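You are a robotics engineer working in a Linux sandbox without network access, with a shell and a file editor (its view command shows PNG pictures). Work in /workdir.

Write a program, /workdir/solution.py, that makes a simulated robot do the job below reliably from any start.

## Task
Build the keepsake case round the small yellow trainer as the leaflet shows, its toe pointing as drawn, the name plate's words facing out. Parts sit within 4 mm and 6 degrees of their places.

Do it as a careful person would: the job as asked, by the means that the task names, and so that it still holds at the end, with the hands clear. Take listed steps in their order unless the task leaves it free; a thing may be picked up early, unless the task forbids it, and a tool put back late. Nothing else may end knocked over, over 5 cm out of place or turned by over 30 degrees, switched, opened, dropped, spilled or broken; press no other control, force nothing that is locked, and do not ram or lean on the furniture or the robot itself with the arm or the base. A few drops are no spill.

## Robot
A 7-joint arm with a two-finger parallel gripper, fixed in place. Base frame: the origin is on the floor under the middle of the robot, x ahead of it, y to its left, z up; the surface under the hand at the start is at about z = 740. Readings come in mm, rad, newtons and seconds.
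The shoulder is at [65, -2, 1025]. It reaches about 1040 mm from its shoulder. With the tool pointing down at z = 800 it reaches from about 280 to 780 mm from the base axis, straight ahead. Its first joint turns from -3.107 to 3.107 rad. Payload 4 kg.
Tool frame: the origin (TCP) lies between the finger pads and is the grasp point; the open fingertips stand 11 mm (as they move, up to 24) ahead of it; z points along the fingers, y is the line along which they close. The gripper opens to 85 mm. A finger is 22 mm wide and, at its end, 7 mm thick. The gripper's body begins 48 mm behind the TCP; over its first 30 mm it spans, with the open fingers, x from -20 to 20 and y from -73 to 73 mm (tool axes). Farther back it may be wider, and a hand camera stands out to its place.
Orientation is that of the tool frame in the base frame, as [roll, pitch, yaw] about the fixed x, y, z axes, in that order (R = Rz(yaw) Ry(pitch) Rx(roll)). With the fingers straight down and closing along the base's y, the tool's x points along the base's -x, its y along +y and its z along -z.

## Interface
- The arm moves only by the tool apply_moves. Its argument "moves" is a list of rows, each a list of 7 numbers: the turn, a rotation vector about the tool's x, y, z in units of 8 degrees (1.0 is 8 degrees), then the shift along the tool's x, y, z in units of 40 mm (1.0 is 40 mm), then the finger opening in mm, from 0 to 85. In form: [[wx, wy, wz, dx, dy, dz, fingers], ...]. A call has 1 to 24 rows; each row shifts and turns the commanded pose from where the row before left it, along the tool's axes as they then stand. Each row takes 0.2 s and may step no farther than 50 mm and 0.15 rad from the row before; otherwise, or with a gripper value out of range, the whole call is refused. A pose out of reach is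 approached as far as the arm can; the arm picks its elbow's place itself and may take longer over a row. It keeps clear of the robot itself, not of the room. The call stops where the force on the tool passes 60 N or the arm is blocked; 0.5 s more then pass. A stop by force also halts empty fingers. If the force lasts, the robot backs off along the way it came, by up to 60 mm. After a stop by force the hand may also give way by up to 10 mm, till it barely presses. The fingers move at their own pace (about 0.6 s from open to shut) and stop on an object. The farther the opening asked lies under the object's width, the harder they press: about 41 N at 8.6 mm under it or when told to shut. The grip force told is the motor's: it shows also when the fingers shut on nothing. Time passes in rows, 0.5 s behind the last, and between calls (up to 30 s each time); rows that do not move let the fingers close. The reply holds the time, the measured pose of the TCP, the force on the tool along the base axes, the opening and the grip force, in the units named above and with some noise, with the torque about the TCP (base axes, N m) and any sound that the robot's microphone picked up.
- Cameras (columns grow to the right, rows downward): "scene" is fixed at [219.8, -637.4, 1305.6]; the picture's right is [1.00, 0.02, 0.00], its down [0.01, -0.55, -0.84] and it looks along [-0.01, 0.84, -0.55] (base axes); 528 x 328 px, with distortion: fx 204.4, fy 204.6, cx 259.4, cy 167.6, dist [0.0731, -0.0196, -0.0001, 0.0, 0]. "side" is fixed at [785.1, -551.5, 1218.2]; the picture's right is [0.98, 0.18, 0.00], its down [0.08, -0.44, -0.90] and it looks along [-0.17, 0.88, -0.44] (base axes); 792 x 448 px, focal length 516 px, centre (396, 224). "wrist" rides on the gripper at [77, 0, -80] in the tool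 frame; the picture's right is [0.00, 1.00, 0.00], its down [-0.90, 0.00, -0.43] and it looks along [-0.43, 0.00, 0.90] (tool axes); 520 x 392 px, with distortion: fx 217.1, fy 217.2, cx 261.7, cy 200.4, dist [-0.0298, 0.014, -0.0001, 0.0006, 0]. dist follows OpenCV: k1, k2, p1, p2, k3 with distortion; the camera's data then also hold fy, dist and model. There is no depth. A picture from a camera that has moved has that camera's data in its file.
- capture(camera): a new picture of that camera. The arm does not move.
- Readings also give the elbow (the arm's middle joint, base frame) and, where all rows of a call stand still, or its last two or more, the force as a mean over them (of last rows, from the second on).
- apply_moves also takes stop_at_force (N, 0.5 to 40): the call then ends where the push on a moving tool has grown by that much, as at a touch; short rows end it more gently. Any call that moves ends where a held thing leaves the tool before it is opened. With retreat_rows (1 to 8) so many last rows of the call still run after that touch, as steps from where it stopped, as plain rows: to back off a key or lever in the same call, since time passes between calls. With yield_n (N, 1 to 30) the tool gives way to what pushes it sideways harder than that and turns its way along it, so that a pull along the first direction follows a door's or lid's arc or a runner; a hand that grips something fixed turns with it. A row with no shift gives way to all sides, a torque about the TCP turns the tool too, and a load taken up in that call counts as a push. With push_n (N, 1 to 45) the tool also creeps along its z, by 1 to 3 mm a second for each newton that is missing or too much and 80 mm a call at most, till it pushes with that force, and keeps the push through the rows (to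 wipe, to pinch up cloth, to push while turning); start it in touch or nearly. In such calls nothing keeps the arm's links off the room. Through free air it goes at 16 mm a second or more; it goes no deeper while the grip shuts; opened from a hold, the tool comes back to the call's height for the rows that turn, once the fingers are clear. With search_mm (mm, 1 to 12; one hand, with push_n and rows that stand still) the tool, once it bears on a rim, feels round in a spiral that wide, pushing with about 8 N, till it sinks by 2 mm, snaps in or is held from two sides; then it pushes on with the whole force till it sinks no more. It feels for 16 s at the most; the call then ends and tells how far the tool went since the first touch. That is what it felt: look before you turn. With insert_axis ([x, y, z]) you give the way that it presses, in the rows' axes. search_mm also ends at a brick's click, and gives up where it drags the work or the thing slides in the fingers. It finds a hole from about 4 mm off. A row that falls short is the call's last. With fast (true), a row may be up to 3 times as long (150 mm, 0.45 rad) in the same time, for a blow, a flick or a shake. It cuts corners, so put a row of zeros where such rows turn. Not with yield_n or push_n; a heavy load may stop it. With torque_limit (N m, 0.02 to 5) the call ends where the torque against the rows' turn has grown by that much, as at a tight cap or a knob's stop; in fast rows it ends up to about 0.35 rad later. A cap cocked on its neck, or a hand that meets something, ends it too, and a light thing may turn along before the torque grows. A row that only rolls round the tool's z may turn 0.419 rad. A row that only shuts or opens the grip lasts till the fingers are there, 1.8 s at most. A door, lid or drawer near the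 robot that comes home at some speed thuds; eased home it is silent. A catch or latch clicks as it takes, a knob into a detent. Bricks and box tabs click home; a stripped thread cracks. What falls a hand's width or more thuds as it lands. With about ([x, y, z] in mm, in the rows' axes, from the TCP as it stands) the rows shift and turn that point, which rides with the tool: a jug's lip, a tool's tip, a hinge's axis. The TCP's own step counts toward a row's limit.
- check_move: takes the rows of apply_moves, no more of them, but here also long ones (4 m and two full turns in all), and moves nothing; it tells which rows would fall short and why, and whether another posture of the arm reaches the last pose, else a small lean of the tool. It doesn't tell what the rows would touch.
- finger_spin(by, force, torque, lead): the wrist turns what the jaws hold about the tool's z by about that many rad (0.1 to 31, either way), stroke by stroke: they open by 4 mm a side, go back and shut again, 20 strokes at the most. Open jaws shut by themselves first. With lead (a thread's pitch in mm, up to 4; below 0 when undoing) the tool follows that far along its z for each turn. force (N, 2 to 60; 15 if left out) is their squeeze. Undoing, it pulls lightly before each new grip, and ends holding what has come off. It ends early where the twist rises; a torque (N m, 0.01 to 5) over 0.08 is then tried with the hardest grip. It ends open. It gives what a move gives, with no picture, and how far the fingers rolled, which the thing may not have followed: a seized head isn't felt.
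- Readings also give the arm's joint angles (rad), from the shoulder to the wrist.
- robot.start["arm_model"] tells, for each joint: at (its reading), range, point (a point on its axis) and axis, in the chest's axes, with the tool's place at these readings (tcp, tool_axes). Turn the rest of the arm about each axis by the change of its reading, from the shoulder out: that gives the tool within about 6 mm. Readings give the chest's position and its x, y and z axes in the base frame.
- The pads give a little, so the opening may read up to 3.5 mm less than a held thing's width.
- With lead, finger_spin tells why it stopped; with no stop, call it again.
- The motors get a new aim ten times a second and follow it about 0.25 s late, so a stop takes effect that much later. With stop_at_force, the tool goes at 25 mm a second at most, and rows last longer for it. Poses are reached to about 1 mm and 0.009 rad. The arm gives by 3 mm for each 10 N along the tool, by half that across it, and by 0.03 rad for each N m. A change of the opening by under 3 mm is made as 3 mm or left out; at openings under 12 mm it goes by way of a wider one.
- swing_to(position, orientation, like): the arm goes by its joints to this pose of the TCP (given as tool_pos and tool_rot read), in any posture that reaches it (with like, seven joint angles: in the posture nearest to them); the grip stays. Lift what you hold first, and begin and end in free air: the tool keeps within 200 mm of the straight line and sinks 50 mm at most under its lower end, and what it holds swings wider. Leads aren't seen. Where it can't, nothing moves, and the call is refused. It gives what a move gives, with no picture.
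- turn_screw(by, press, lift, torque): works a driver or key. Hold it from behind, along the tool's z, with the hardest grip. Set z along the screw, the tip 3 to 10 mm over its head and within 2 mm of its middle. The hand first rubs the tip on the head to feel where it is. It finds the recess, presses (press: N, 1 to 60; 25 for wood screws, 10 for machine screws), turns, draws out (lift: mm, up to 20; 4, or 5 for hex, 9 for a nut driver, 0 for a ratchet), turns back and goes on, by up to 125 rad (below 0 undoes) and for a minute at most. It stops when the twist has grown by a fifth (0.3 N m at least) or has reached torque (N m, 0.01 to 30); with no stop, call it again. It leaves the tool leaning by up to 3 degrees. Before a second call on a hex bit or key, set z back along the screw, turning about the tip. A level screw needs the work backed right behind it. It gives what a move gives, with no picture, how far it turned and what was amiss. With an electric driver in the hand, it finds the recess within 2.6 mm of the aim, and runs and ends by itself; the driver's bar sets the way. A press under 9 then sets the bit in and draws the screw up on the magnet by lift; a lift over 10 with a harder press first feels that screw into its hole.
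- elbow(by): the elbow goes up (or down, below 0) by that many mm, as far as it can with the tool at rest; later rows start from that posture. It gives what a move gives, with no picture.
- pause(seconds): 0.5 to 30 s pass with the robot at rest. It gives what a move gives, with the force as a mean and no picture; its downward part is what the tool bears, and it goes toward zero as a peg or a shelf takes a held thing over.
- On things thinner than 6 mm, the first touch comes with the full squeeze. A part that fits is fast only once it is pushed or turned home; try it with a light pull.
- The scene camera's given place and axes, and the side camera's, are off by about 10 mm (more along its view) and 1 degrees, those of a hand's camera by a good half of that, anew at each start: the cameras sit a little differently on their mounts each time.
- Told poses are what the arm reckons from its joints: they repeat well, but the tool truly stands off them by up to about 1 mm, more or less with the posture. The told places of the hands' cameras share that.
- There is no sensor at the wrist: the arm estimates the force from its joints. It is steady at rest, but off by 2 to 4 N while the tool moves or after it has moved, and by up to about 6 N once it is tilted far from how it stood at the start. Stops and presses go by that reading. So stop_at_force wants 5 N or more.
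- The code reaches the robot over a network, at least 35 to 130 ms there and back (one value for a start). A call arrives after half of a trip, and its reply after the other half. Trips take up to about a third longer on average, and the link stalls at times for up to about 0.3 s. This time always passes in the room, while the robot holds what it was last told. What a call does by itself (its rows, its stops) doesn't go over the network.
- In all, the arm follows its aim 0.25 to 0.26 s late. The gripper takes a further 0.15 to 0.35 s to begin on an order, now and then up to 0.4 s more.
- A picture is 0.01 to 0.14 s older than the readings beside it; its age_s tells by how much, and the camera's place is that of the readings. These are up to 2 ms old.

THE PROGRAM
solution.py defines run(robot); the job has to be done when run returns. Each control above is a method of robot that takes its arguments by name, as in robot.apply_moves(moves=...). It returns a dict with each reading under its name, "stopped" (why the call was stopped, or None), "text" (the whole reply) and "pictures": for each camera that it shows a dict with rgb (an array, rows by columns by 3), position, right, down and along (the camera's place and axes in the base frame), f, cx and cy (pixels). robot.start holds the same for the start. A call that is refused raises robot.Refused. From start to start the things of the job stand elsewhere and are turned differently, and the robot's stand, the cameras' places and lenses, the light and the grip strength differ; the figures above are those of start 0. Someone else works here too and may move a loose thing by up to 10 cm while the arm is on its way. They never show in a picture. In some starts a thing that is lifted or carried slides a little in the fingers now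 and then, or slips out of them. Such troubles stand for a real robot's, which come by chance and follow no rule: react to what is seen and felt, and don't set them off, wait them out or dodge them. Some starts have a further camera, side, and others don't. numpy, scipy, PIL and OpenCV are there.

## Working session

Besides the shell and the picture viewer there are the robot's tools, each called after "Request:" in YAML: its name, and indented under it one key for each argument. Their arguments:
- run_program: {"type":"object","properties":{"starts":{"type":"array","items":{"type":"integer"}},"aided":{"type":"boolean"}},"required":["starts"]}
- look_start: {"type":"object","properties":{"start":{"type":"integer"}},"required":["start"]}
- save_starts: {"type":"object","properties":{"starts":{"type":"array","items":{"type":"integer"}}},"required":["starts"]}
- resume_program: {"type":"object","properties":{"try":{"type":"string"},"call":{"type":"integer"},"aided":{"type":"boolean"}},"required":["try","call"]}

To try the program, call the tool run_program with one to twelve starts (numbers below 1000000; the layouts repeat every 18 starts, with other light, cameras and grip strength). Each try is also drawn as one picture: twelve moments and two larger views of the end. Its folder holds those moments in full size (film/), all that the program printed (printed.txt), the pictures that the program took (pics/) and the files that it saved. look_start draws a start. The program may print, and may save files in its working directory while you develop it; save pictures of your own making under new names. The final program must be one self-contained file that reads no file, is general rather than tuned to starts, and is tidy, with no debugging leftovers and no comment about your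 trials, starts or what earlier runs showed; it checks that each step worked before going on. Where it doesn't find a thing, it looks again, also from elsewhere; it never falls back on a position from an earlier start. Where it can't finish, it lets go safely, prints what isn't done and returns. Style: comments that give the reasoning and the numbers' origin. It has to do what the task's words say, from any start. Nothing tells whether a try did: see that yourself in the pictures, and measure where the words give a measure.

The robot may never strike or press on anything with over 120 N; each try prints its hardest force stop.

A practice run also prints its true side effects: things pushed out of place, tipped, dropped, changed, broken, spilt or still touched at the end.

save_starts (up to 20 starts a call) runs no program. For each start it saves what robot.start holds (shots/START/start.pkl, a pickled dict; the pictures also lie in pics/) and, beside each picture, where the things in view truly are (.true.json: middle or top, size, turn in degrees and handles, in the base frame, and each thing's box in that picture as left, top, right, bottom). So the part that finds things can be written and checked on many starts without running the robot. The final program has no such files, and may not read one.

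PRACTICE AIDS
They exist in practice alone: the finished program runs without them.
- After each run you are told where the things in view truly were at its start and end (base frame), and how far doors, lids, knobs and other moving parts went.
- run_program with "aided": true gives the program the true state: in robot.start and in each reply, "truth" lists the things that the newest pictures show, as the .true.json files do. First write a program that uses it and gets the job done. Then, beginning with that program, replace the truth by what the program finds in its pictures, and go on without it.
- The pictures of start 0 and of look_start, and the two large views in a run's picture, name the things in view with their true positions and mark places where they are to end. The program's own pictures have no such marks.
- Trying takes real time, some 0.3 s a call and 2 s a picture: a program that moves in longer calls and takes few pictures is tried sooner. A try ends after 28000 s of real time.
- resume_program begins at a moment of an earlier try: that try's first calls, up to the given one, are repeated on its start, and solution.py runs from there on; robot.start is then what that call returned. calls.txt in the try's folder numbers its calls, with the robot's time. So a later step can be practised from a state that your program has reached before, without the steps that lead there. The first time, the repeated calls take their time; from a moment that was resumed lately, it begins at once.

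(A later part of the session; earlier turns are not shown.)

```bash
cd /workdir && cat src/h_job.py; cat dev/tail.py dev/mk.sh dev/drop.py
```

```text
# --------------------------------------------------------------------------- the job

class Job(Bench):
    """Takes each part from where it stands to its place in the case."""

    LIFT = 28.0    # out of a holder, whose rails are 18 mm high, with room to spare
    HOVER = 18.0   # over the point where a part begins to go in; it may have slid down in the fingers
    SLIDE = 40.0   # the fingers reach 36 mm down a part; beyond that it is out of them
    # A hole draws a part in from about 1.3 mm off, so these offsets cover nearly 4 mm all round.
    NUDGES = [(0, 0)] + [turn(z=360 * k / count)[:2, 0] * radius
                         for radius, count in ((1.3, 6), (2.6, 10)) for k in range(count)]

    # ---- choosing a grip

    def costs(self, part, cases):
        """The (grip, place) pairs, and how awkward each is for the arm with the case at `cases`."""
        pairs = list(itertools.product([part.grip] if part is self.held else part.grips, part.places))
        taking = [grip.cost + (0 if part is self.held else self.arm.strain(part.pose @ grip.pose, self.LIFT))
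                  for grip, _ in pairs]
        tools = cases[..., None, :, :] @ np.array([place @ grip.pose for grip, place in pairs])
        return pairs, taking + self.arm.strain(tools, part.entry + self.HOVER)

    def plan(self, part):
        """Choose a grip and a place, minding the room round the hand at both ends."""
        solids, best, choice = self.solids([part]) + self.TOP, np.inf, None
        pairs, costs = self.costs(part, self.base.pose)
        for k in np.argsort(costs):
            if costs[k] >= best:
                break
            grip, place = pairs[k]
            shape = hand(grip.opening) + fingers(grip.width)
            ends = [self.base.pose @ place] + ([] if part is self.held else [part.pose])
            room = min(shape.at(pose).gap(solids, 15) for end in ends
                       for pose in self.column(end @ grip.pose, shape, self.safe))
            if room > 1.5 and costs[k] + 12 / room < best:
                best, choice = costs[k] + 12 / room, pairs[k]
        if choice is None:
            raise Trouble(f'no grip on the {part.name} is both within reach and clear')
        part.grip, part.place = choice
        note('plan', part, round(float(best), 1), six_of(part.grip.pose))

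    def handy_case(self):
        """Where the base should stand for all its places to be well within reach."""
        case = self.base.pose
        outward = turn(z=self.arm.bearing(case[:3, 3]))[:3, :3]
        grid = np.arange(-120, 61, 6), np.arange(-30, 31, 15), np.arange(-32, 33, 4)
        moves = np.array(list(itertools.product(*grid)))

        def moved(move):
            return shift(*outward @ (*move[:2], 0)) @ case @ turn(z=move[2])

        cases = np.array([moved(move) for move in moves])
        # A cost of 4 is still easy. A slide may end a step of the grid short, so those count too.
        strain = sum(np.clip(self.costs(part, cases)[1].min(1) - 4, 0, 100) for part in self.parts
                     if part.bearer is not self.base and part is not self.held)
        strain = maximum_filter(strain.reshape([len(ticks) for ticks in grid]), (3, 1, 3)).ravel()
        # Beyond 5 cm or 30 degrees the base would count as out of place: only as a last resort.
        way, yaw = np.hypot(moves[:, 0], moves[:, 1]), np.abs(moves[:, 2])
        effort = (way + yaw > 0) + way / 60 + yaw / 40 + 20 * ((way > 44) | (yaw > 26))
        solids = self.solids([self.base] + [part for part in self.parts if part.bearer is self.base])
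        for move in moves[np.argsort(strain + effort)]:
            if not move.any() or min(BASE.solids.at(moved(move * share)).gap(solids) for share in (1, 0.5)) > 6:
                return moved(move)

    # ---- taking

    def locate(self, part):
        """Measure a part where it stands, after making sure of what it stands in; returns the views."""
        for _ in range(3):
            if part.holder and part.bearer is part.holder:
                part.put(part.holder.pose @ part.home, part.holder)
            point, yaw = part.shape.solids.at(part.pose).middle[0], yaw_of(part.pose)
            if part.bearer is None:
                views = self.look_round(point)
            else:
                views = [self.look_at(point, [yaw - 90, yaw + 90], -45 if part.shape is PLATE else 0)]
            if part.bearer is None or self.confirm(part.bearer, views):
                fit = self.settle(part, views, part.pose, 3)
                note('located', part, fit)
                if fit.good:
                    part.put(fit.pose, part.bearer)
                    if part.shape is PLATE and self.faces_back(part, views[0]):
                        part.put(part.pose @ turn(z=180), part.bearer)
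                    return views
            self.find_again(part.bearer or part)
        raise Trouble(f'the {part.name} is not where the kit keeps it')

    def faces_back(self, plate, view):
        """Whether the words are on the plate's +y side: they stand on grey, its back is bare brass."""
        side = np.sign(carry(inv(plate.pose), view.eye(self.mount))[1])
        face = [[(x, 1.5 * side, z) for x in range(-20, 21, 2)] for z in range(-15, -6, 2)]
        yellow = np.median(sample(chroma(view), view.pixels(carry(plate.pose, face), self.mount))[..., 1])
        note('brass', side, round(float(yellow - self.cast[1]), 2), carry(inv(plate.pose), view.eye(self.mount)))
        return (yellow - self.cast[1] > 0.6) == (side < 0)

    def upright(self, part):
        """A part's pose once the pads have squared it: a leaning sheet stands up on its foot."""
        if part.shape is LID:
            return part.pose
        foot = part.pose @ part.shape.foot
        return shift(*foot[:3, 3]) @ turn(z=yaw_of(foot)) @ inv(part.shape.foot)

    def pick(self, part):
        """Take a part by the planned grip and lift it clear of what it stood in."""
        arm = self.arm
        views = self.locate(part)
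        self.plan(part)
        grip, shape = part.grip, hand(part.grip.opening)
        above = part.shape.solids.at(part.pose).heights[1] + 15
        arm.fingers(grip.opening)
        self.travel(self.column(self.upright(part) @ grip.pose, shape, above)[-1])
        # A last look, from close by: it may have been moved while the arm was on its way.
        view = self.shoot()
        fit = self.fit(part, views + [view], hunt=0)
        near = self.fit(part, [view], fit.pose, hunt=0)
        note('before the grip', part, fit, near)
        if not (fit.good and near.support > 0.8 * part.shape.enough):
            raise Trouble(f'the {part.name} is no longer where it was seen')
        part.put(fit.pose, part.bearer)
        self.checked(arm.line(*self.column(self.upright(part) @ grip.pose, shape, above)[::-1],
                              speed=40, stop_at_force=8))
        arm.fingers(max(0, grip.width - 15))
        arm.rest_a_moment()
        gap = arm.gap
        if not grip.holds(gap):
            arm.fingers(grip.opening)
            raise Trouble(f'the fingers shut to {gap} mm on the {part.name}')
        if part.bearer is not self.base:
            part.taken_from = self.upright(part), part.bearer
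        # The pads centre the part and square it; only in their plane does it stay as it stood.
        off = six_of(inv(arm.pose) @ self.upright(part) @ grip.pose) * (1, 0, 1, 0, 1, 0)
        part.put(arm.pose @ step(off) @ inv(grip.pose), arm)
        fit = self.in_hand(part, self.shoot())
        part.as_gripped = fit.change[:6] if fit.support > 0.6 else np.zeros(6)
        note('gripped', part, gap, off, fit)
        self.checked(arm.line(shift(z=self.LIFT) @ arm.aim, speed=30))

    # ---- placing

    def in_hand(self, part, view):
        """Fit a held part: it can slide and turn in the plane of the pads."""
        frame = view.tool @ shift(z=fingertip(part.grip.width) - 11)
        return Fit(part.shape.edges, part.shape.solids, view.tool @ part.local, Boxes(), [view], self.mount,
                   frame, (3, 0.3, 3, 0.3, 3, 0.3), hunt=4)

    def follow_slide(self, part):
        """Allow for a slide in the fingers. Set against the fit at the grip, the model's errors cancel."""
        fit = self.in_hand(part, self.shoot())
        slide = (fit.change[:6] - part.as_gripped) * (1, 0, 1, 0, 1, 0)
        note('in hand', part, slide, fit)
        if fit.support > 0.6 and (np.abs(slide) > 1 + 2 * fit.doubt[:6]).any():
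            note('SLID', part, slide)
            part.put(fit.frame @ step(slide) @ inv(fit.frame) @ part.pose, self.arm)

    def see_case(self, sides=(-90, 90)):
        """A view of the case from over its middle, in which it is measured or from which it is sought."""
        for _ in range(2):
            view = self.look_at(self.base.pose[:3, 3], yaw_of(self.base.pose) + np.array(sides))
            if self.confirm(self.base, [view]):
                return view
            self.find_again(self.base)
        raise Trouble('the case is not seen')

    def hover(self, part):
        """Bring a part over its place, and measure the case from there unless the lid hides it."""
        for _ in range(4):
            self.plan(part)
            self.travel(shift(z=part.entry + self.HOVER) @ self.base.pose @ part.place @ inv(part.local))
            view = self.shoot()
            note('hover', part)
            self.checked(None)
            if part.shape is LID or self.confirm(self.base, [self.past_the_load(view)]):
                return
            self.find_again(self.base)
        raise Trouble('the case is not seen from over its place')

    def lower(self, goal, speed):
        """Move a held part till it is there or meets something; the reading is up to 4 N off."""
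        self.arm.line(goal, speed=speed, stop_at_force=9)
        self.checked(None)

    def feel_down(self, part, place, entry, aside, clear):
        """Go `aside` of a place at the height `clear`, and down till the part rests; returns its height."""
        arm = self.arm
        goal = place @ shift(*aside) @ inv(part.local)

        def height():
            return part.pose[2, 3] - place[2, 3]

        if height() < clear:
            self.checked(arm.line(shift(z=goal[2, 3] + clear - arm.aim[2, 3]) @ arm.aim, speed=20))
        self.lower(shift(z=clear) @ goal, 15)
        arm.rest_a_moment()
        # The joints stop a little short of their aim, and stay so on the way down.
        goal = shift(*(arm.aim - arm.pose)[:2, 3] * 0.7) @ goal
        self.lower(shift(z=max(entry - 7, -3)) @ goal, 8)
        if entry > 7 and (not arm.reading['stopped'] or height() < entry / 2):
            # 3 mm beyond its place the arm presses with about 5 N.
            self.lower(shift(z=-3) @ goal, 20 if entry > 20 else 8)
        note('felt', part, np.array(aside), height(), arm.force)
        return height()

    def seat(self, part, place, entry):
        """Put a held part `entry` deep into a place; where it lands on the rim, try a little aside."""
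        home = min(entry / 2, 20)
        height = self.feel_down(part, place, entry, (0, 0), entry + self.HOVER - 5)
        if height < home:
            return
        # It is on the rim, or it is home and has slid down in the fingers: a touch well beside the
        # opening, where there is only rim, tells by how much.
        most = height if height < self.SLIDE else max(height - entry, 0)
        slide = self.feel_down(part, place, entry, (0, -6), entry + most + 4) - entry
        part.put(shift(z=-np.clip(slide, 0, self.SLIDE)) @ part.pose, self.arm)
        if not any(self.feel_down(part, place, entry, nudge, entry + 4) < home for nudge in self.NUDGES):
            raise Trouble(f'the {part.name} does not go in')

    def draw_case_near(self, wall):
        """Slide the base by its wall, still in the hand, where some of its places are hard to reach."""
        move = self.handy_case() @ inv(self.base.pose)
        note('handy', six_of(inv(self.base.pose) @ move @ self.base.pose))
        if not np.allclose(move, np.eye(4)):
            self.arm.line(move @ self.arm.aim, speed=15, stop_at_force=20)
            case = wall.pose @ inv(wall.place)
            self.base.put(shift(*case[:2, 3], FLOOR) @ turn(z=yaw_of(case)))

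    def release(self, part, pose, bearer):
        """Let go of a part that rests at `pose`, and rise clear of it."""
        arm = self.arm
        part.put(pose, bearer)
        arm.fingers(part.grip.width + 12)
        clear = part.shape.solids.at(pose).heights[1] + 25
        self.checked(arm.line(*self.column(arm.aim, self.load(), clear)[1:], speed=50))

    def verify(self, part):
        """See that a part sits in its place, with a millimetre and two degrees to spare."""
        views = [self.see_case()]
        # A pane barely shows there; but it was felt to go down its whole height between the posts.
        if part.shape.glass:
            return
        for last in (False, True):
            fit = self.fit(part, views)
            off = six_of(inv(part.pose) @ fit.pose)
            note('placed', part, fit, off)
            if fit.good and np.linalg.norm(off[:3]) < 3 and np.linalg.norm(off[3:]) < 4:
                return
            if not last:
                views.append(self.see_case((0, 180)))
        if fit.good:
            part.put(fit.pose, self.base)
        raise Trouble(f'the {part.name} is not seen in its place')

    def put_back(self):
        """Set what is in the hand down where it stood at first."""
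        part = self.held
        pose, bearer = part.taken_from
        self.travel(shift(z=part.sunk + self.SLIDE) @ pose @ inv(part.local))
        self.seat(part, pose, part.sunk)
        self.release(part, pose, bearer)

    def build_in(self, part, attempts=6):
        """One step of the leaflet; after a trouble it goes on from whatever state things are in."""
        second_go = False
        for _ in range(attempts):
            try:
                # What has failed twice in one grip gets a new one.
                if self.held and second_go:
                    self.put_back()
                second_go = self.held is part
                if not second_go:
                    if part.shape is LID and part.taken_from:   # in the hand, it will hide the case
                        self.see_case()
                    self.pick(part)
                self.hover(part)
                # The camera sees a held pane edge-on, and the trainer squashed.
                if second_go and not part.shape.glass and part.shape is not TRAINER:
                    self.follow_slide(part)
                self.seat(part, self.base.pose @ part.place, part.entry)
                if part.shape is WALL:
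                    self.draw_case_near(part)
                self.release(part, self.base.pose @ part.place, self.base)
                return self.verify(part)
            except Trouble as trouble:
                print(f'Trouble with the {part.name}: {trouble}.')
        raise Trouble(f'the {part.name} could not be put in')

    def stand_clear(self):
        """Leave nothing in the hand, and the hand above everything."""
        try:
            if self.held:
                self.put_back()
            self.arm.line(*self.column(self.arm.aim, self.load(), self.safe + 10)[1:])
        except Trouble as trouble:
            print(f'While clearing up: {trouble}.')


def run(robot):
    job = Job(robot)
    to_do = list(job.parts)
    try:
        job.survey()
        while to_do:
            job.build_in(to_do[0])
            to_do.pop(0)
        print('The case is built.')
    except Trouble as trouble:
        print(f'Stopped: {trouble}. Not in place: {", ".join(part.name for part in to_do)}.')
    job.stand_clear()

# ---- development tail (never in the final program)
import pickle as _pk, time as _time
np.set_printoptions(precision=2, suppress=True, linewidth=220)
_D = dict(job=None, views=[], truth={}, seen={})
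_NAMES = {'base':'oak case base','rack':'pane rack','board':'case lid board','leaflet':'leaflet','back wall':'case back wall','left post':'grooved post','right post':'grooved post','trainer':'small yellow trainer','left pane':'short pane','right pane':'short pane','long pane':'long pane','name plate':'name plate','lid':'oak case lid'}
_CENTRE = {'base':(0,-10.6,-9.5),'rack':(0,0,4.5),'board':(0,0,3.5),'leaflet':(0,96,132),'back wall':(0,0,-57.5),'left post':(0,0,-57.5),'right post':(0,0,-57.5),'trainer':(-.75,-.85,36.5),'left pane':(0,0,-50),'right pane':(0,0,-50),'long pane':(0,0,-50),'name plate':(0,0,-15),'lid':(0,0,-18)}
_LOG=open('log.txt','w')
def _log(*a): print(*a,file=_LOG,flush=True)
def _err(thing, pose):
    L=[t for t in _D.get('last_truth') or [] if t['name']==_NAMES[thing.name]]
    if not L: return ''
    c=carry(pose,_CENTRE[thing.name]); t=min(L,key=lambda t:np.linalg.norm(c-t['centre']))
    e=(t['centre']-c)@pose[:3,:3]; per=90 if 'post' in thing.name or thing.name in('rack','board') else 180
    return ' TRUE-EST[%.1f %.1f %.1f yaw %.1f tilt %s]'%(*e,(t['yaw']-yaw_of(pose)+per/2)%per-per/2,t['tilt'])
def note(tag,*a):
    job=_D['job']; out=[]; thing=None
    for x in a:
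        if isinstance(x,Thing): thing=x; out.append(x.name)
        elif isinstance(x,Fit): out.append('{sup %.2f/%.2f n%d d %s ±%s%s}'%(x.support,x.weakest,len(x.hits),np.round(x.change[:6],1),np.round(x.doubt[:6],1),_err(thing,x.pose) if thing and tag!='gripped' or thing and x is a[-1] else ''))
        elif isinstance(x,float): out.append('%.1f'%x)
        else: out.append(str(x))
    if thing is not None and tag in('in hand','gripped','hover'): out.append('believed'+_err(thing,thing.pose))
    (print if tag in('SLID','slipped') else id if 0 else (lambda *a:0))(tag,*out)
    _log('%6.1f v%d %s:'%(job.arm.reading.get('clock',0),len(_D['views'])-1,tag),*out)
class _Spy:
    def __init__(s,r): s._r=r; s.start=r.start; s.Refused=r.Refused
    def __getattr__(s,n):
        f=getattr(s._r,n)
        def call(**k):
            r=f(**k)
            if r.get('stopped') or r.get('sound'): _log('   [%s] %.1f stopped=%s sound=%s F=%s gap=%s'%(n,r.get('clock',0),r.get('stopped'),r.get('sound'),r.get('wrist_force'),r.get('finger_gap')))
            if n=='capture':
                _D['last_truth']=r.get('truth'); _D['pic']=r['pictures']
                job=_D['job']; held=job.held
                _D['views'].append(dict(pic=r['pictures'],tool=job.arm.pose,gap=job.arm.gap,truth=r.get('truth'),mount=job.mount,held=held and (held.name,held.local),things={t.name:t.pose for t in job.things if t.local is not None},clock=job.arm.reading.get('clock')))
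                for t in r.get('truth') or []:
                    L=_D['seen'].setdefault(t['name'],[])
                    if not any(np.linalg.norm(np.subtract(t['centre'],u['centre']))<3 for u in L):
                        if len(L)>=(2 if t['name'] in('grooved post','short pane') else 1) and not(held and _NAMES[held.name]==t['name']): _log('   TRUTH NEW',t['name'],t['centre'],t['yaw'],t['tilt'],'was',L[-1]['centre'],L[-1]['yaw'])
                        L.append(t)
            return r
        return call
import builtins; _print=builtins.print
def print(*a,file=None,**k):
    _print(*a,file=_LOG,flush=True)
    if file is None: _print(*a)
_init=Bench.__init__
def _init2(self,robot): _D['job']=self; _init(self,robot)
Bench.__init__=_init2
_run=run
def run(robot):
    t=_time.process_time()
    try: _run(_Spy(robot))
    finally:
        print('cpu %.0f'%(_time.process_time()-t)); _pk.dump(_D['views'],open('views.pkl','wb'))
#!/bin/bash
cd /workdir; cat src/[a-z]_*.py dev/tail.py > solution.py; python3 -m py_compile solution.py && wc -l solution.py

# ---- practice only: emulate a slip by opening the fingers on the way
_rng=None; _armed={}
_swing=Arm.swing
def _swing2(self,pose,joints,halvings=3):
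    job=_D['job']; held=job.held
    if held is None or not _armed.get(held.name): return _swing(self,pose,joints,halvings)
    f=_armed[held.name].pop(0); f=f*f*(3-2*f); q0=np.array(self.reading['joint angles'])
    n=int(np.linalg.norm((pose-self.aim)[:3,3])/25)+int(np.abs(joints-q0).max()/.14)+2
    c0=self.aim[:3,3]-self.forward(q0)[0][:3,3]; c1=pose[:3,3]-self.forward(joints)[0][:3,3]
    P=[shift(*(c0*(1-t)+c1*t))@self.forward(q0+(joints-q0)*t)[0] for t in np.linspace(0,1,n+1)[1:]]
    k=max(0,min(int(f*n)-2,n-2))
    if k: self.line(*P[:k],speed=200)
    self.opening=held.grip.width+14; self.line(*P[k:k+4],speed=150)
    print('DROP',held.name,round(f,2)); self.reading=dict(self.reading,stopped='the held thing left the tool')
    self.aim=self.pose
    return self.reading['stopped']
Arm.swing=_swing2
```

```bash
cd /workdir && cat src/c_see.py src/d_search.py src/e_fit.py dev/lost.py /tmp/t.py dev/exp_drop.py dev/lg.sh dev/vw.py; ls
```

```text
# --------------------------------------------------------------------------- pictures

class View:
    """A picture of the wrist camera, with the hand as it stood."""

    def __init__(self, picture, tool, opening):
        self.rgb = picture['rgb']
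        self.image = self.rgb.astype(np.float32)
        self.tool, self.opening = tool, opening
        self.focal = np.array([picture['f'], picture.get('fy', picture['f'])])
        self.centre = np.array([picture['cx'], picture['cy']])
        self.dist = picture.get('dist', [0.0] * 5)
        self.in_front = fingers(opening).at(tool)

    def behind(self, solids):
        """The same view, knowing of more that is in the way."""
        view = copy.copy(self)
        view.in_front = self.in_front + solids
        return view

    def keen(self):
        """The same view with the redness as a fourth colour, which is what a pane changes most."""
        view = copy.copy(self)
        view.image = np.dstack([0.7 * self.image, 400 * chroma(self)[..., 0]])
        return view

    def pixels(self, points, mount):
        """Where points (..., 3) show; `mount` is the camera's pose in the tool frame."""
        local = carry(inv(self.tool @ mount), points)
        depth = np.maximum(local[..., 2], 1.0)
        x, y = np.clip(local[..., 0] / depth, -2, 2), np.clip(local[..., 1] / depth, -2, 2)
        k1, k2, p1, p2, k3 = self.dist
        r = x * x + y * y
        gain = 1 + r * (k1 + r * (k2 + r * k3))
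        bent = [x * gain + 2 * p1 * x * y + p2 * (r + 2 * x * x),
                y * gain + p1 * (r + 2 * y * y) + 2 * p2 * x * y]
        return np.stack(bent, -1) * self.focal + self.centre

    def rays(self, mount):
        """The line of sight of every pixel, as a unit vector."""
        pixels = np.indices(self.rgb.shape[1::-1], float).T.reshape(-1, 1, 2)
        flat = cv2.undistortPoints((pixels - self.centre) / self.focal, np.eye(3), np.array(self.dist))
        rays = np.c_[flat[:, 0], np.ones(len(flat))] @ (self.tool @ mount)[:3, :3].T
        return (rays / np.linalg.norm(rays, axis=1)[:, None]).reshape(self.rgb.shape)

    def eye(self, mount):
        return (self.tool @ mount)[:3, 3]

    def shows(self, points, mount):
        """Which points (n, 3) are in the picture and not behind the fingers."""
        pixels = self.pixels(points, mount)
        inside = ((pixels > 3) & (pixels < np.array(self.rgb.shape[1::-1]) - 4)).all(1)
        inside[inside] = ~self.in_front.hide(self.eye(mount), points[inside], slack=-1.5)
        return inside


def told_mount(picture, tool):
    """The wrist camera's pose in the tool frame as told, which is off by up to some 12 mm."""
    camera = shift(*picture['position'])
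    axes = np.column_stack([picture['right'], picture['down'], picture['along']])
    camera[:3, :3] = Rotation.from_matrix(axes).as_matrix()
    return inv(tool) @ camera


def sample(image, pixels):
    """The image's values at pixels (rows, columns, 2), between the pixel centres too."""
    return cv2.remap(image, pixels.astype(np.float32), None, cv2.INTER_CUBIC,
                     borderMode=cv2.BORDER_REPLICATE)


# --------------------------------------------------------------------------- finding by colour

# Each material's log(red/green) and log(green/blue), less those of the blue-grey table.
MATERIALS = dict(table=(0, 0), white=(0.09, 0.05), pine=(0.17, 0.24), oak=(0.37, 0.37),
                 felt=(-0.06, -0.26), yellow=(0.30, 0.75))


def chroma(view):
    logs = np.log(cv2.GaussianBlur(view.rgb, (0, 0), 0.8).astype(np.float32) + 8)
    return logs[..., :2] - logs[..., 1:]


def table_chroma(views):
    """The light's cast: the table is the least red of the greyish things, and fills much."""
    values = np.concatenate([chroma(view)[:230:2, ::2].reshape(-1, 2) for view in views])
    values = values[np.abs(values[:, 1]) < 0.15]
    return np.median(values[values[:, 0] < np.percentile(values[:, 0], 45)], axis=0)


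def materials(view, cast):
    """Each pixel's nearest material, as an index; the first ratio varies half as much."""
    values = np.minimum(chroma(view) - cast, (1.0, 0.75))[:, :, None]
    return (((values - np.array(list(MATERIALS.values()))) * (2, 1)) ** 2).sum(3).argmin(2)


def ring(x0, x1, y0, y1, z, grow=0.0, count=8):
    """Points along the sides of a level rectangle that is grown by `grow`."""
    x0, x1, y0, y1 = x0 - grow, x1 + grow, y0 - grow, y1 + grow
    along = (np.arange(count) + 0.5) / count
    return ([(x0 + (x1 - x0) * t, y, z) for t in along for y in (y0, y1)]
            + [(x, y0 + (y1 - y0) * t, z) for t in along for x in (x0, x1)])


def search(marks, views, mount, cast, middle, radius, yaws, cell):
    """The upright pose within `radius` of `middle` at which most marks show their colour.

    Marks are groups of (materials, points of the thing). Returns the pose and the share of
    points that agree, each group counting the same and a point that isn't shown as 0.3.
    """
    extent = max(np.linalg.norm(np.array(points)[:, :2], axis=1).max() for _, points in marks)
    inner, border = int(radius / cell), int(extent / cell) + 1
    ticks = cell * np.arange(-inner - border, inner + border + 1.0)
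    labels = [materials(view, cast) for view in views]

    def level(z):
        """For each material, the share of the views that show it at this height."""
        points = np.stack(np.broadcast_arrays(ticks[:, None], ticks, z), -1).reshape(-1, 3) + middle
        votes = np.zeros((len(MATERIALS), len(points)), np.float32)
        for view, label in zip(views, labels):
            shown = np.flatnonzero(view.shows(points, mount))
            column, row = np.round(view.pixels(points[shown], mount)).astype(int).T
            votes[label[row, column], shown] += 1
        return votes.reshape(-1, len(ticks), len(ticks))

    levels = {z: level(z) for z in {point[2] for _, points in marks for point in points}}
    layers = []
    for names, points in marks:
        wanted = [list(MATERIALS).index(name) for name in names.split()]
        for z in {point[2] for point in points}:
            total = levels[z].sum(0)
            share = np.where(total > 0, levels[z][wanted].sum(0) / np.maximum(total, 1), 0.3)
            layers.append(((share / len(points) / len(marks)).astype(np.float32),
                           [point for point in points if point[2] == z]))
    size, best = 2 * inner + 1, (None, -1.0)
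    for yaw in yaws:
        score = np.zeros((size, size), np.float32)
        for layer, points in layers:
            for i, j in np.round(carry(turn(z=yaw), points)[:, :2] / cell).astype(int) + border:
                score += layer[i:i + size, j:j + size]
        score = cv2.GaussianBlur(score, (0, 0), 1.0)
        i, j = np.unravel_index(score.argmax(), score.shape)
        if score[i, j] > best[1]:
            best = shift(*middle) @ shift(cell * (i - inner), cell * (j - inner)) @ turn(z=yaw), score[i, j]
    return best


# --------------------------------------------------------------------------- measuring by edges

class Trace:
    """A model's edges as points in one view, and how sharp the picture is across each."""

    PITCH = 0.25  # pixels between the samples across an edge

    def __init__(self, view, mount, edges, solids, reach):
        lengths = np.linalg.norm(edges[:, 1] - edges[:, 0], axis=1)
        counts = np.clip(lengths / 3, 2, 24).astype(int)
        which = np.repeat(np.arange(len(edges)), counts)
        share = np.concatenate([(np.arange(count) + 1) / (count + 1) for count in counts])
        ways = (edges[:, 1] - edges[:, 0])[which]
        points = edges[which, 0] + share[:, None] * ways
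        pixels = view.pixels(points, mount)
        along = view.pixels(points + ways / lengths[which, None], mount) - pixels
        scale = np.linalg.norm(along, axis=1)
        shown = view.shows(points, mount) & ~solids.hide(view.eye(mount), points) & (scale > 0.15)
        self.view, self.points, self.pixels = view, points[shown], pixels[shown]
        self.which = which[shown]
        along = along[shown] / scale[shown, None]
        self.across = np.column_stack([along[:, 1], -along[:, 0]])
        self.offsets = np.arange(-reach, reach + self.PITCH / 2, self.PITCH)
        self.strength = np.zeros((len(self.points), len(self.offsets)), np.float32)
        if shown.any():
            # The change of colour over 1.5 pixels, three lines side by side against the grain.
            spots = np.arange(-reach - 0.75, reach + 0.75 + self.PITCH / 2, self.PITCH)
            lines = self.pixels[:, None] + spots[:, None] * self.across[:, None]
            colour = sum(sample(view.image, lines + side * along[:, None]) for side in (-1, 0, 1)) / 3
            self.strength = np.linalg.norm(colour[:, 6:] - colour[:, :-6], axis=2)

    def slopes(self, frame, mount):
        """Pixels across each edge for a unit of step() of the thing in `frame`, and of the mount."""
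        moved = [self.view.pixels(carry(frame @ step(unit) @ inv(frame), self.points), mount)
                 for unit in 0.01 * np.eye(6)]
        moved += [self.view.pixels(self.points, mount @ step(unit)) for unit in 0.01 * np.eye(6)]
        return ((np.array(moved) - self.pixels) * self.across).sum(2).T / 0.01

    def nearest(self, least):
        """For each point, the offset of the best edge, nearer ones preferred, and if there is one."""
        g, rows = self.strength, np.arange(len(self.points))
        peak = (g[:, 1:-1] >= g[:, :-2]) & (g[:, 1:-1] > g[:, 2:]) & (g[:, 1:-1] > least)
        nearness = 1 / (1 + (2 * self.offsets[1:-1] / self.offsets[-1]) ** 2)
        k = (peak * np.sqrt(g[:, 1:-1]) * nearness).argmax(1) + 1
        a, b, c = g[rows, k - 1], g[rows, k], g[rows, k + 1]
        return self.offsets[k] + self.PITCH * (a - c) / np.minimum(2 * (a - 2 * b + c), -1e-6), peak.any(1)


class Fit:
    """Moves a model until its edges lie on those in the views.

    It is free to move by step() in `frame`, about as far as the six `spread` values say (0: not
    at all). With `hunt`, every place within that many spreads is tried before it is refined.
    """

    LEAST = 9.0   # the weakest change of colour that counts as an edge; the grain makes about 4
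    NOISE = 0.6   # pixels; more than an edge point's scatter, as neighbours share their errors

    def __init__(self, edges, solids, pose, others, views, mount, frame, spread,
                 hunt=0.0, reaches=(3, 2, 1.5, 1.5), mount_spread=(0,) * 6):
        self.model, self.others, self.views = (edges, solids), others, views
        self.start, self.start_mount, self.frame = pose, mount, frame
        self.spread = np.r_[spread, mount_spread].astype(float)
        self.change = np.zeros(12)
        if hunt:
            self.hunt(hunt)
        for reach in reaches:
            self.refine(reach)
        traces = self.traces(1.5)
        found = [trace.nearest(self.LEAST) for trace in traces]
        self.hits = np.concatenate([there & (np.abs(offset) < 0.8) for offset, there in found])
        self.which = np.concatenate([trace.which for trace in traces])
        self.support = self.hits.sum() / max(len(self.hits), 12)
        # A model that is off along its length still finds its long edges, so those along its x and
        # along its y are also counted apart. Edges under 8 mm are too short to be told apart.
        spans = np.abs(edges[:, 1] - edges[:, 0])[self.which]
        groups = [self.hits[(spans.argmax(1) == way) & (spans.max(1) > 8)] for way in (0, 1)]
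        self.weakest = min([self.support] + [group.mean() for group in groups if len(group) >= 10])

    @property
    def pose(self):
        return self.frame @ step(self.change[:6]) @ inv(self.frame) @ self.start

    @property
    def mount(self):
        return self.start_mount @ step(self.change[6:])

    def traces(self, reach):
        edges, solids = self.model
        return [Trace(view, self.mount, carry(self.pose, edges), solids.at(self.pose) + self.others, reach)
                for view in self.views]

    def slopes(self, traces):
        frame = self.frame @ step(self.change[:6])
        return np.concatenate([trace.slopes(frame, self.mount) for trace in traces])

    def hunt(self, spreads):
        """Try a grid, about a pixel fine, over the three freedoms that move the edges most."""
        slopes = self.slopes(self.traces(1))
        if len(slopes) < 6:
            return
        sweep = np.sqrt((slopes ** 2).mean(0)) * self.spread * spreads
        free = [k for k in np.argsort(-sweep)[:3] if sweep[k] > 0]
        grid = np.array(list(itertools.product(*[
            np.linspace(-1, 1, 2 * int(min(sweep[k], 15)) + 3) * self.spread[k] * spreads for k in free])))
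        reach = int(min(np.abs(slopes[:, free]).dot(grid[-1]).max(), 60)) + 2
        strength = np.concatenate([trace.strength for trace in self.traces(reach)])
        strength = strength / (strength + 2 * self.LEAST)   # a faint edge counts nearly like a bold one
        score = -0.002 * len(slopes) * ((grid / self.spread[free]) ** 2).sum(1)
        for slope, profile in zip(slopes[:, free], strength):
            spots = np.round((grid @ slope + reach) / Trace.PITCH).astype(int)
            score += profile[np.clip(spots, 0, len(profile) - 1)]
        self.change[free] = grid[score.argmax()]

    def refine(self, reach):
        """Least squares on the edges found within `reach` pixels, stray ones weighted down."""
        traces = self.traces(reach)
        offsets, there = map(np.concatenate, zip(*[trace.nearest(self.LEAST) for trace in traces]))
        free = self.spread > 0
        slopes, offsets = self.slopes(traces)[there][:, free], offsets[there]
        prior, change = self.spread[free] ** -2, np.zeros(free.sum())
        for _ in range(5):
            weight = self.NOISE ** -2 / (1 + ((offsets - slopes @ change) / (reach / 3)) ** 2)
            normal = slopes.T @ (slopes * weight[:, None]) + np.diag(prior)
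            change = np.linalg.solve(normal, slopes.T @ (weight * offsets) - prior * self.change[free])
        self.change[free] += change
        self.doubt = np.zeros(12)
        self.doubt[free] = np.sqrt(np.diag(np.linalg.inv(normal)))

exec(open('/workdir/dev/vw.py').read())
import ast
def known_of(T):
    K=[(Bench.TOP,'table'),(Boxes.of((*FELT,0,1.3)).at(T['base']),'felt')]
    return K+[(SH[n].solids.at(p),'mixed' if n in('trainer','leaflet') else SH[n].colours) for n,p in T.items()]
def cases(pat):
    for r in sorted(glob.glob('/workdir/runs/'+pat)):
        r=os.path.basename(r); V=views(r); L=lines(r); out=[]
        for i,(k,t,x) in enumerate(L):
            if t=='far':
                name=x.split(' [')[0]; drop=np.array(x.split('[')[1].split(']')[0].split(),float)
                tr=ast.literal_eval(x[x.index('(['):]) if '([' in x else None
                nk=[kk for kk,tt,xx in L[i:] if tt=='near' and xx==name]
                out.append(dict(run=r,name=name,drop=drop,truth=tr,far=V[k-3:k+1],near=V[nk[0]-3:nk[0]+1] if nk else None,cast=table_chroma(V[:4])))
        yield r,out
def report(c,pose):
    t=c['truth']; e=np.array(t[0])-carry(pose,_CENTRE[c['name']]); tilt=np.degrees(np.arccos(pose[2,2]))
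    return 'e %s tilt %.0f/%d yaw %.0f/%d'%(np.round(e,1),tilt,t[2],yaw_of(pose),t[1])
def overlay(v,m,name,pose,half=110):
    im=v.rgb.copy(); c=v.pixels(carry(pose,SH[name].solids.middle[0]),m).astype(int); im=cv2.resize(im,None,fx=2,fy=2,interpolation=cv2.INTER_CUBIC)
    for a,b in carry(pose,SH[name].edges):
        P=(v.pixels(np.linspace(a,b,12),m)*2+.5).round().astype(int)
        for p in P: cv2.circle(im,tuple(int(x) for x in p),0,(0,255,0),-1)
    im=cv2.copyMakeBorder(im,600,600,600,600,0); x,y=np.clip(c*2+600,2*half,1500); return cv2.resize(im[y-2*half:y+2*half,x-2*half:x+2*half],(320,320),interpolation=cv2.INTER_AREA)
def oddsim(cl,k=None):
    o=cl.odds.max(0) if k is None else cl.odds[k]
    im=cl.view.rgb.astype(float)*.6; im[...,0]+=np.clip(o,0,2)*90; im[...,2]+=np.clip(-o,0,1.5)*25
    return np.clip(im,0,255).astype(np.uint8)
def note(*a): global LAST; LAST=a
def cached(c,key,T):
    f='/tmp/cl/%s_%s_%s.pkl'%(c['run'],c['name'].replace(' ','_'),key); os.makedirs('/tmp/cl',exist_ok=True)
    if os.path.exists(f):
        out=[]
        for v,(o,d) in zip(c[key],pickle.load(open(f,'rb'))):
            k=Clues.__new__(Clues); k.view,k.mount,k.odds,k.depth=v,v.d['mount'],o.astype(np.float32),d.astype(np.float32); k.eye=v.eye(k.mount); out.append(k)
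        return out
    cl=[Clues(v,v.d['mount'],c['cast'],known_of(T),SH[c['name']].colours.split()) for v in c[key]]
    pickle.dump([(k.odds.astype(np.float16),np.minimum(k.depth,6e4).astype(np.float16)) for k in cl],open(f,'wb')); return cl
exec(open('/workdir/dev/lost.py').read())
out={}; old=pickle.load(open('/tmp/P%s.pkl'%sys.argv[1][:3],'rb'))
SKIP={('020_start1','left pane'),('020_start1','long pane'),('020_start10','name plate'),('020_start6','name plate'),('018_start10','right post')}
for r,C in cases(sys.argv[1]):
    for c in C:
        if not c['truth'] or c['truth'][0][2]<700 or (r,c['name']) in SKIP or len(sys.argv)>2 and not re.search(sys.argv[2],c['name']): continue
        t0=time.time(); v=c['far'][0]; m=v.d['mount']; T=old[r,c['name']][2]; sh=SH[c['name']]
        sol=lambda glass: sum((SH[n].solids.at(p) for n,p in T.items() if glass or not SH[n].glass),Boxes())
        G=Ground(sol(True),c['drop'])
        cl=cached(c,'far',T); P,cov=likely_poses(sh,cl,G,c['drop'],280)
        s='%s %-10s far %.2f |e|%.0f'%(r[9:],c['name'],cov(P[:1])[0],np.linalg.norm(np.array(c['truth'][0])-carry(P[0],_CENTRE[c['name']])))
        cl+=cached(c,'near',T); P,cov=likely_poses(sh,cl,G,np.array(c['truth'][0]),60,P[:3]); s+=' all %.2f'%cov(P[:1])[0]
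        fit=best_fit(sh,P,cov,c['near']+c['far'],m,sol(False))
        s+=' fit col %.2f sup %.2f %s ways %s'%(fit.colours,fit.support,report(c,fit.pose),LAST[1][:3]-LAST[1][0])
        out[r,c['name']]=fit.pose
        print(s,'%.0fs'%(time.time()-t0),flush=True)
pickle.dump(out,open('/tmp/F%s.pkl'%sys.argv[1][:3],'wb'))

def _run(robot):
    job=Job(robot); job.survey()
    rng=np.random.default_rng(int(abs(robot.start['tool_pos'][0]*1000+job.base.pose[0,3])))
    names=KINDS[rng.integers(len(KINDS))]; print(names)
    for part in job.parts:
        if part.name not in names:
            if job.parts.index(part)<[p.name for p in job.parts].index(names[0]): job.build_in(part)
            continue
        try:
            _armed[part.name]=[min(1,rng.uniform(.12,1.3))]
            job.pick(part)
            job.hover(part); print('no drop?')
        except Trouble as t:
            if 'slipped' not in str(t): print(t); continue
            drop=job.arm.pose; part.local=part.bearer=None
            job.arm.fingers(85)
            vs=job.look_about(np.r_[drop[:2,3],760],100)
            known=[carry(p.pose,_CENTRE[p.name]) for p in job.parts if p.local is not None]+_D.setdefault('fallen',[])
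            L=[t for d in _D['views'][-4:] for t in d['truth'] if t['name']==_NAMES[part.name] and min(np.linalg.norm(k-t['centre']) for k in known)>6]
            note('far',part,drop[:3,3],L[-1:] and (L[-1]['centre'],L[-1]['yaw'],L[-1]['tilt']))
            print(part.name,L[-1:] and (L[-1]['centre'],L[-1]['yaw'],L[-1]['tilt']))
            if L and L[-1]['centre'][2]>700:
                _D['fallen'].append(np.array(L[-1]['centre']))
                try: job.look_about(np.array(L[-1]['centre'])+rng.normal(0,4,3)); note('near',part)
                except Trouble as t: print(t)
#!/bin/bash
# lg.sh run pattern [n]
grep -E "$2" /workdir/runs/$1/log.txt | sed -e 's/±\[[^]]*\]//g' -e 's/  */ /g' -e 's/TRUE-EST/E/g' -e 's/\[ /[/g' | cut -c1-${4:-210} | head -${3:-60}
exec(open('/workdir/dev/off.py').read())
import re
_t=open('/workdir/dev/tail.py').read()
exec(_t[_t.index('_NAMES'):_t.index('_LOG=')])
def views(run):
    L=pickle.load(open(f'/workdir/runs/{run}/views.pkl','rb')); out=[]
    for d in L:
        v=View(d['pic']['wrist'],d['tool'],d['gap']); v.d=d; out.append(v)
    return out
def lines(run):
    f=f'/workdir/runs/{run}/log.txt'
    if not os.path.exists(f): f=f'/workdir/runs/{run}/printed.txt'
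    out=[]
    for l in open(f):
        m=re.match(r'\s*([\d.]+) v(\d+) ([^:]+): (.*)',l)
        if m: out.append((int(m[2]),m[3],m[4]))
    return out
def find(run,tag,name): return [k for k,t,r in lines(run) if t==tag and r.startswith(name)]
def terr(v,name,pose):
    L=[t for t in v.d['truth'] or [] if t['name']==_NAMES[name]]
    if not L: return np.full(5,np.nan)
    c=carry(pose,_CENTRE[name]); t=min(L,key=lambda t:np.linalg.norm(c-t['centre']))
    per=90 if 'post' in name or name in('rack','board') else 180
    return np.r_[(t['centre']-c)@pose[:3,:3],(t['yaw']-yaw_of(pose)+per/2)%per-per/2,t['tilt']]
SH={t.name:t.shape for g in kit() for t in g}
def others(v,name):
    h=v.d['held'] and v.d['held'][0]
    return sum((SH[n].solids.at(p) for n,p in v.d['things'].items() if n not in(name,h) and not SH[n].glass),Boxes())
__pycache__
dev
pics
runs
shots
solution.py
src
src_v1
src_v2
src_v3
start0
summary.txt
```

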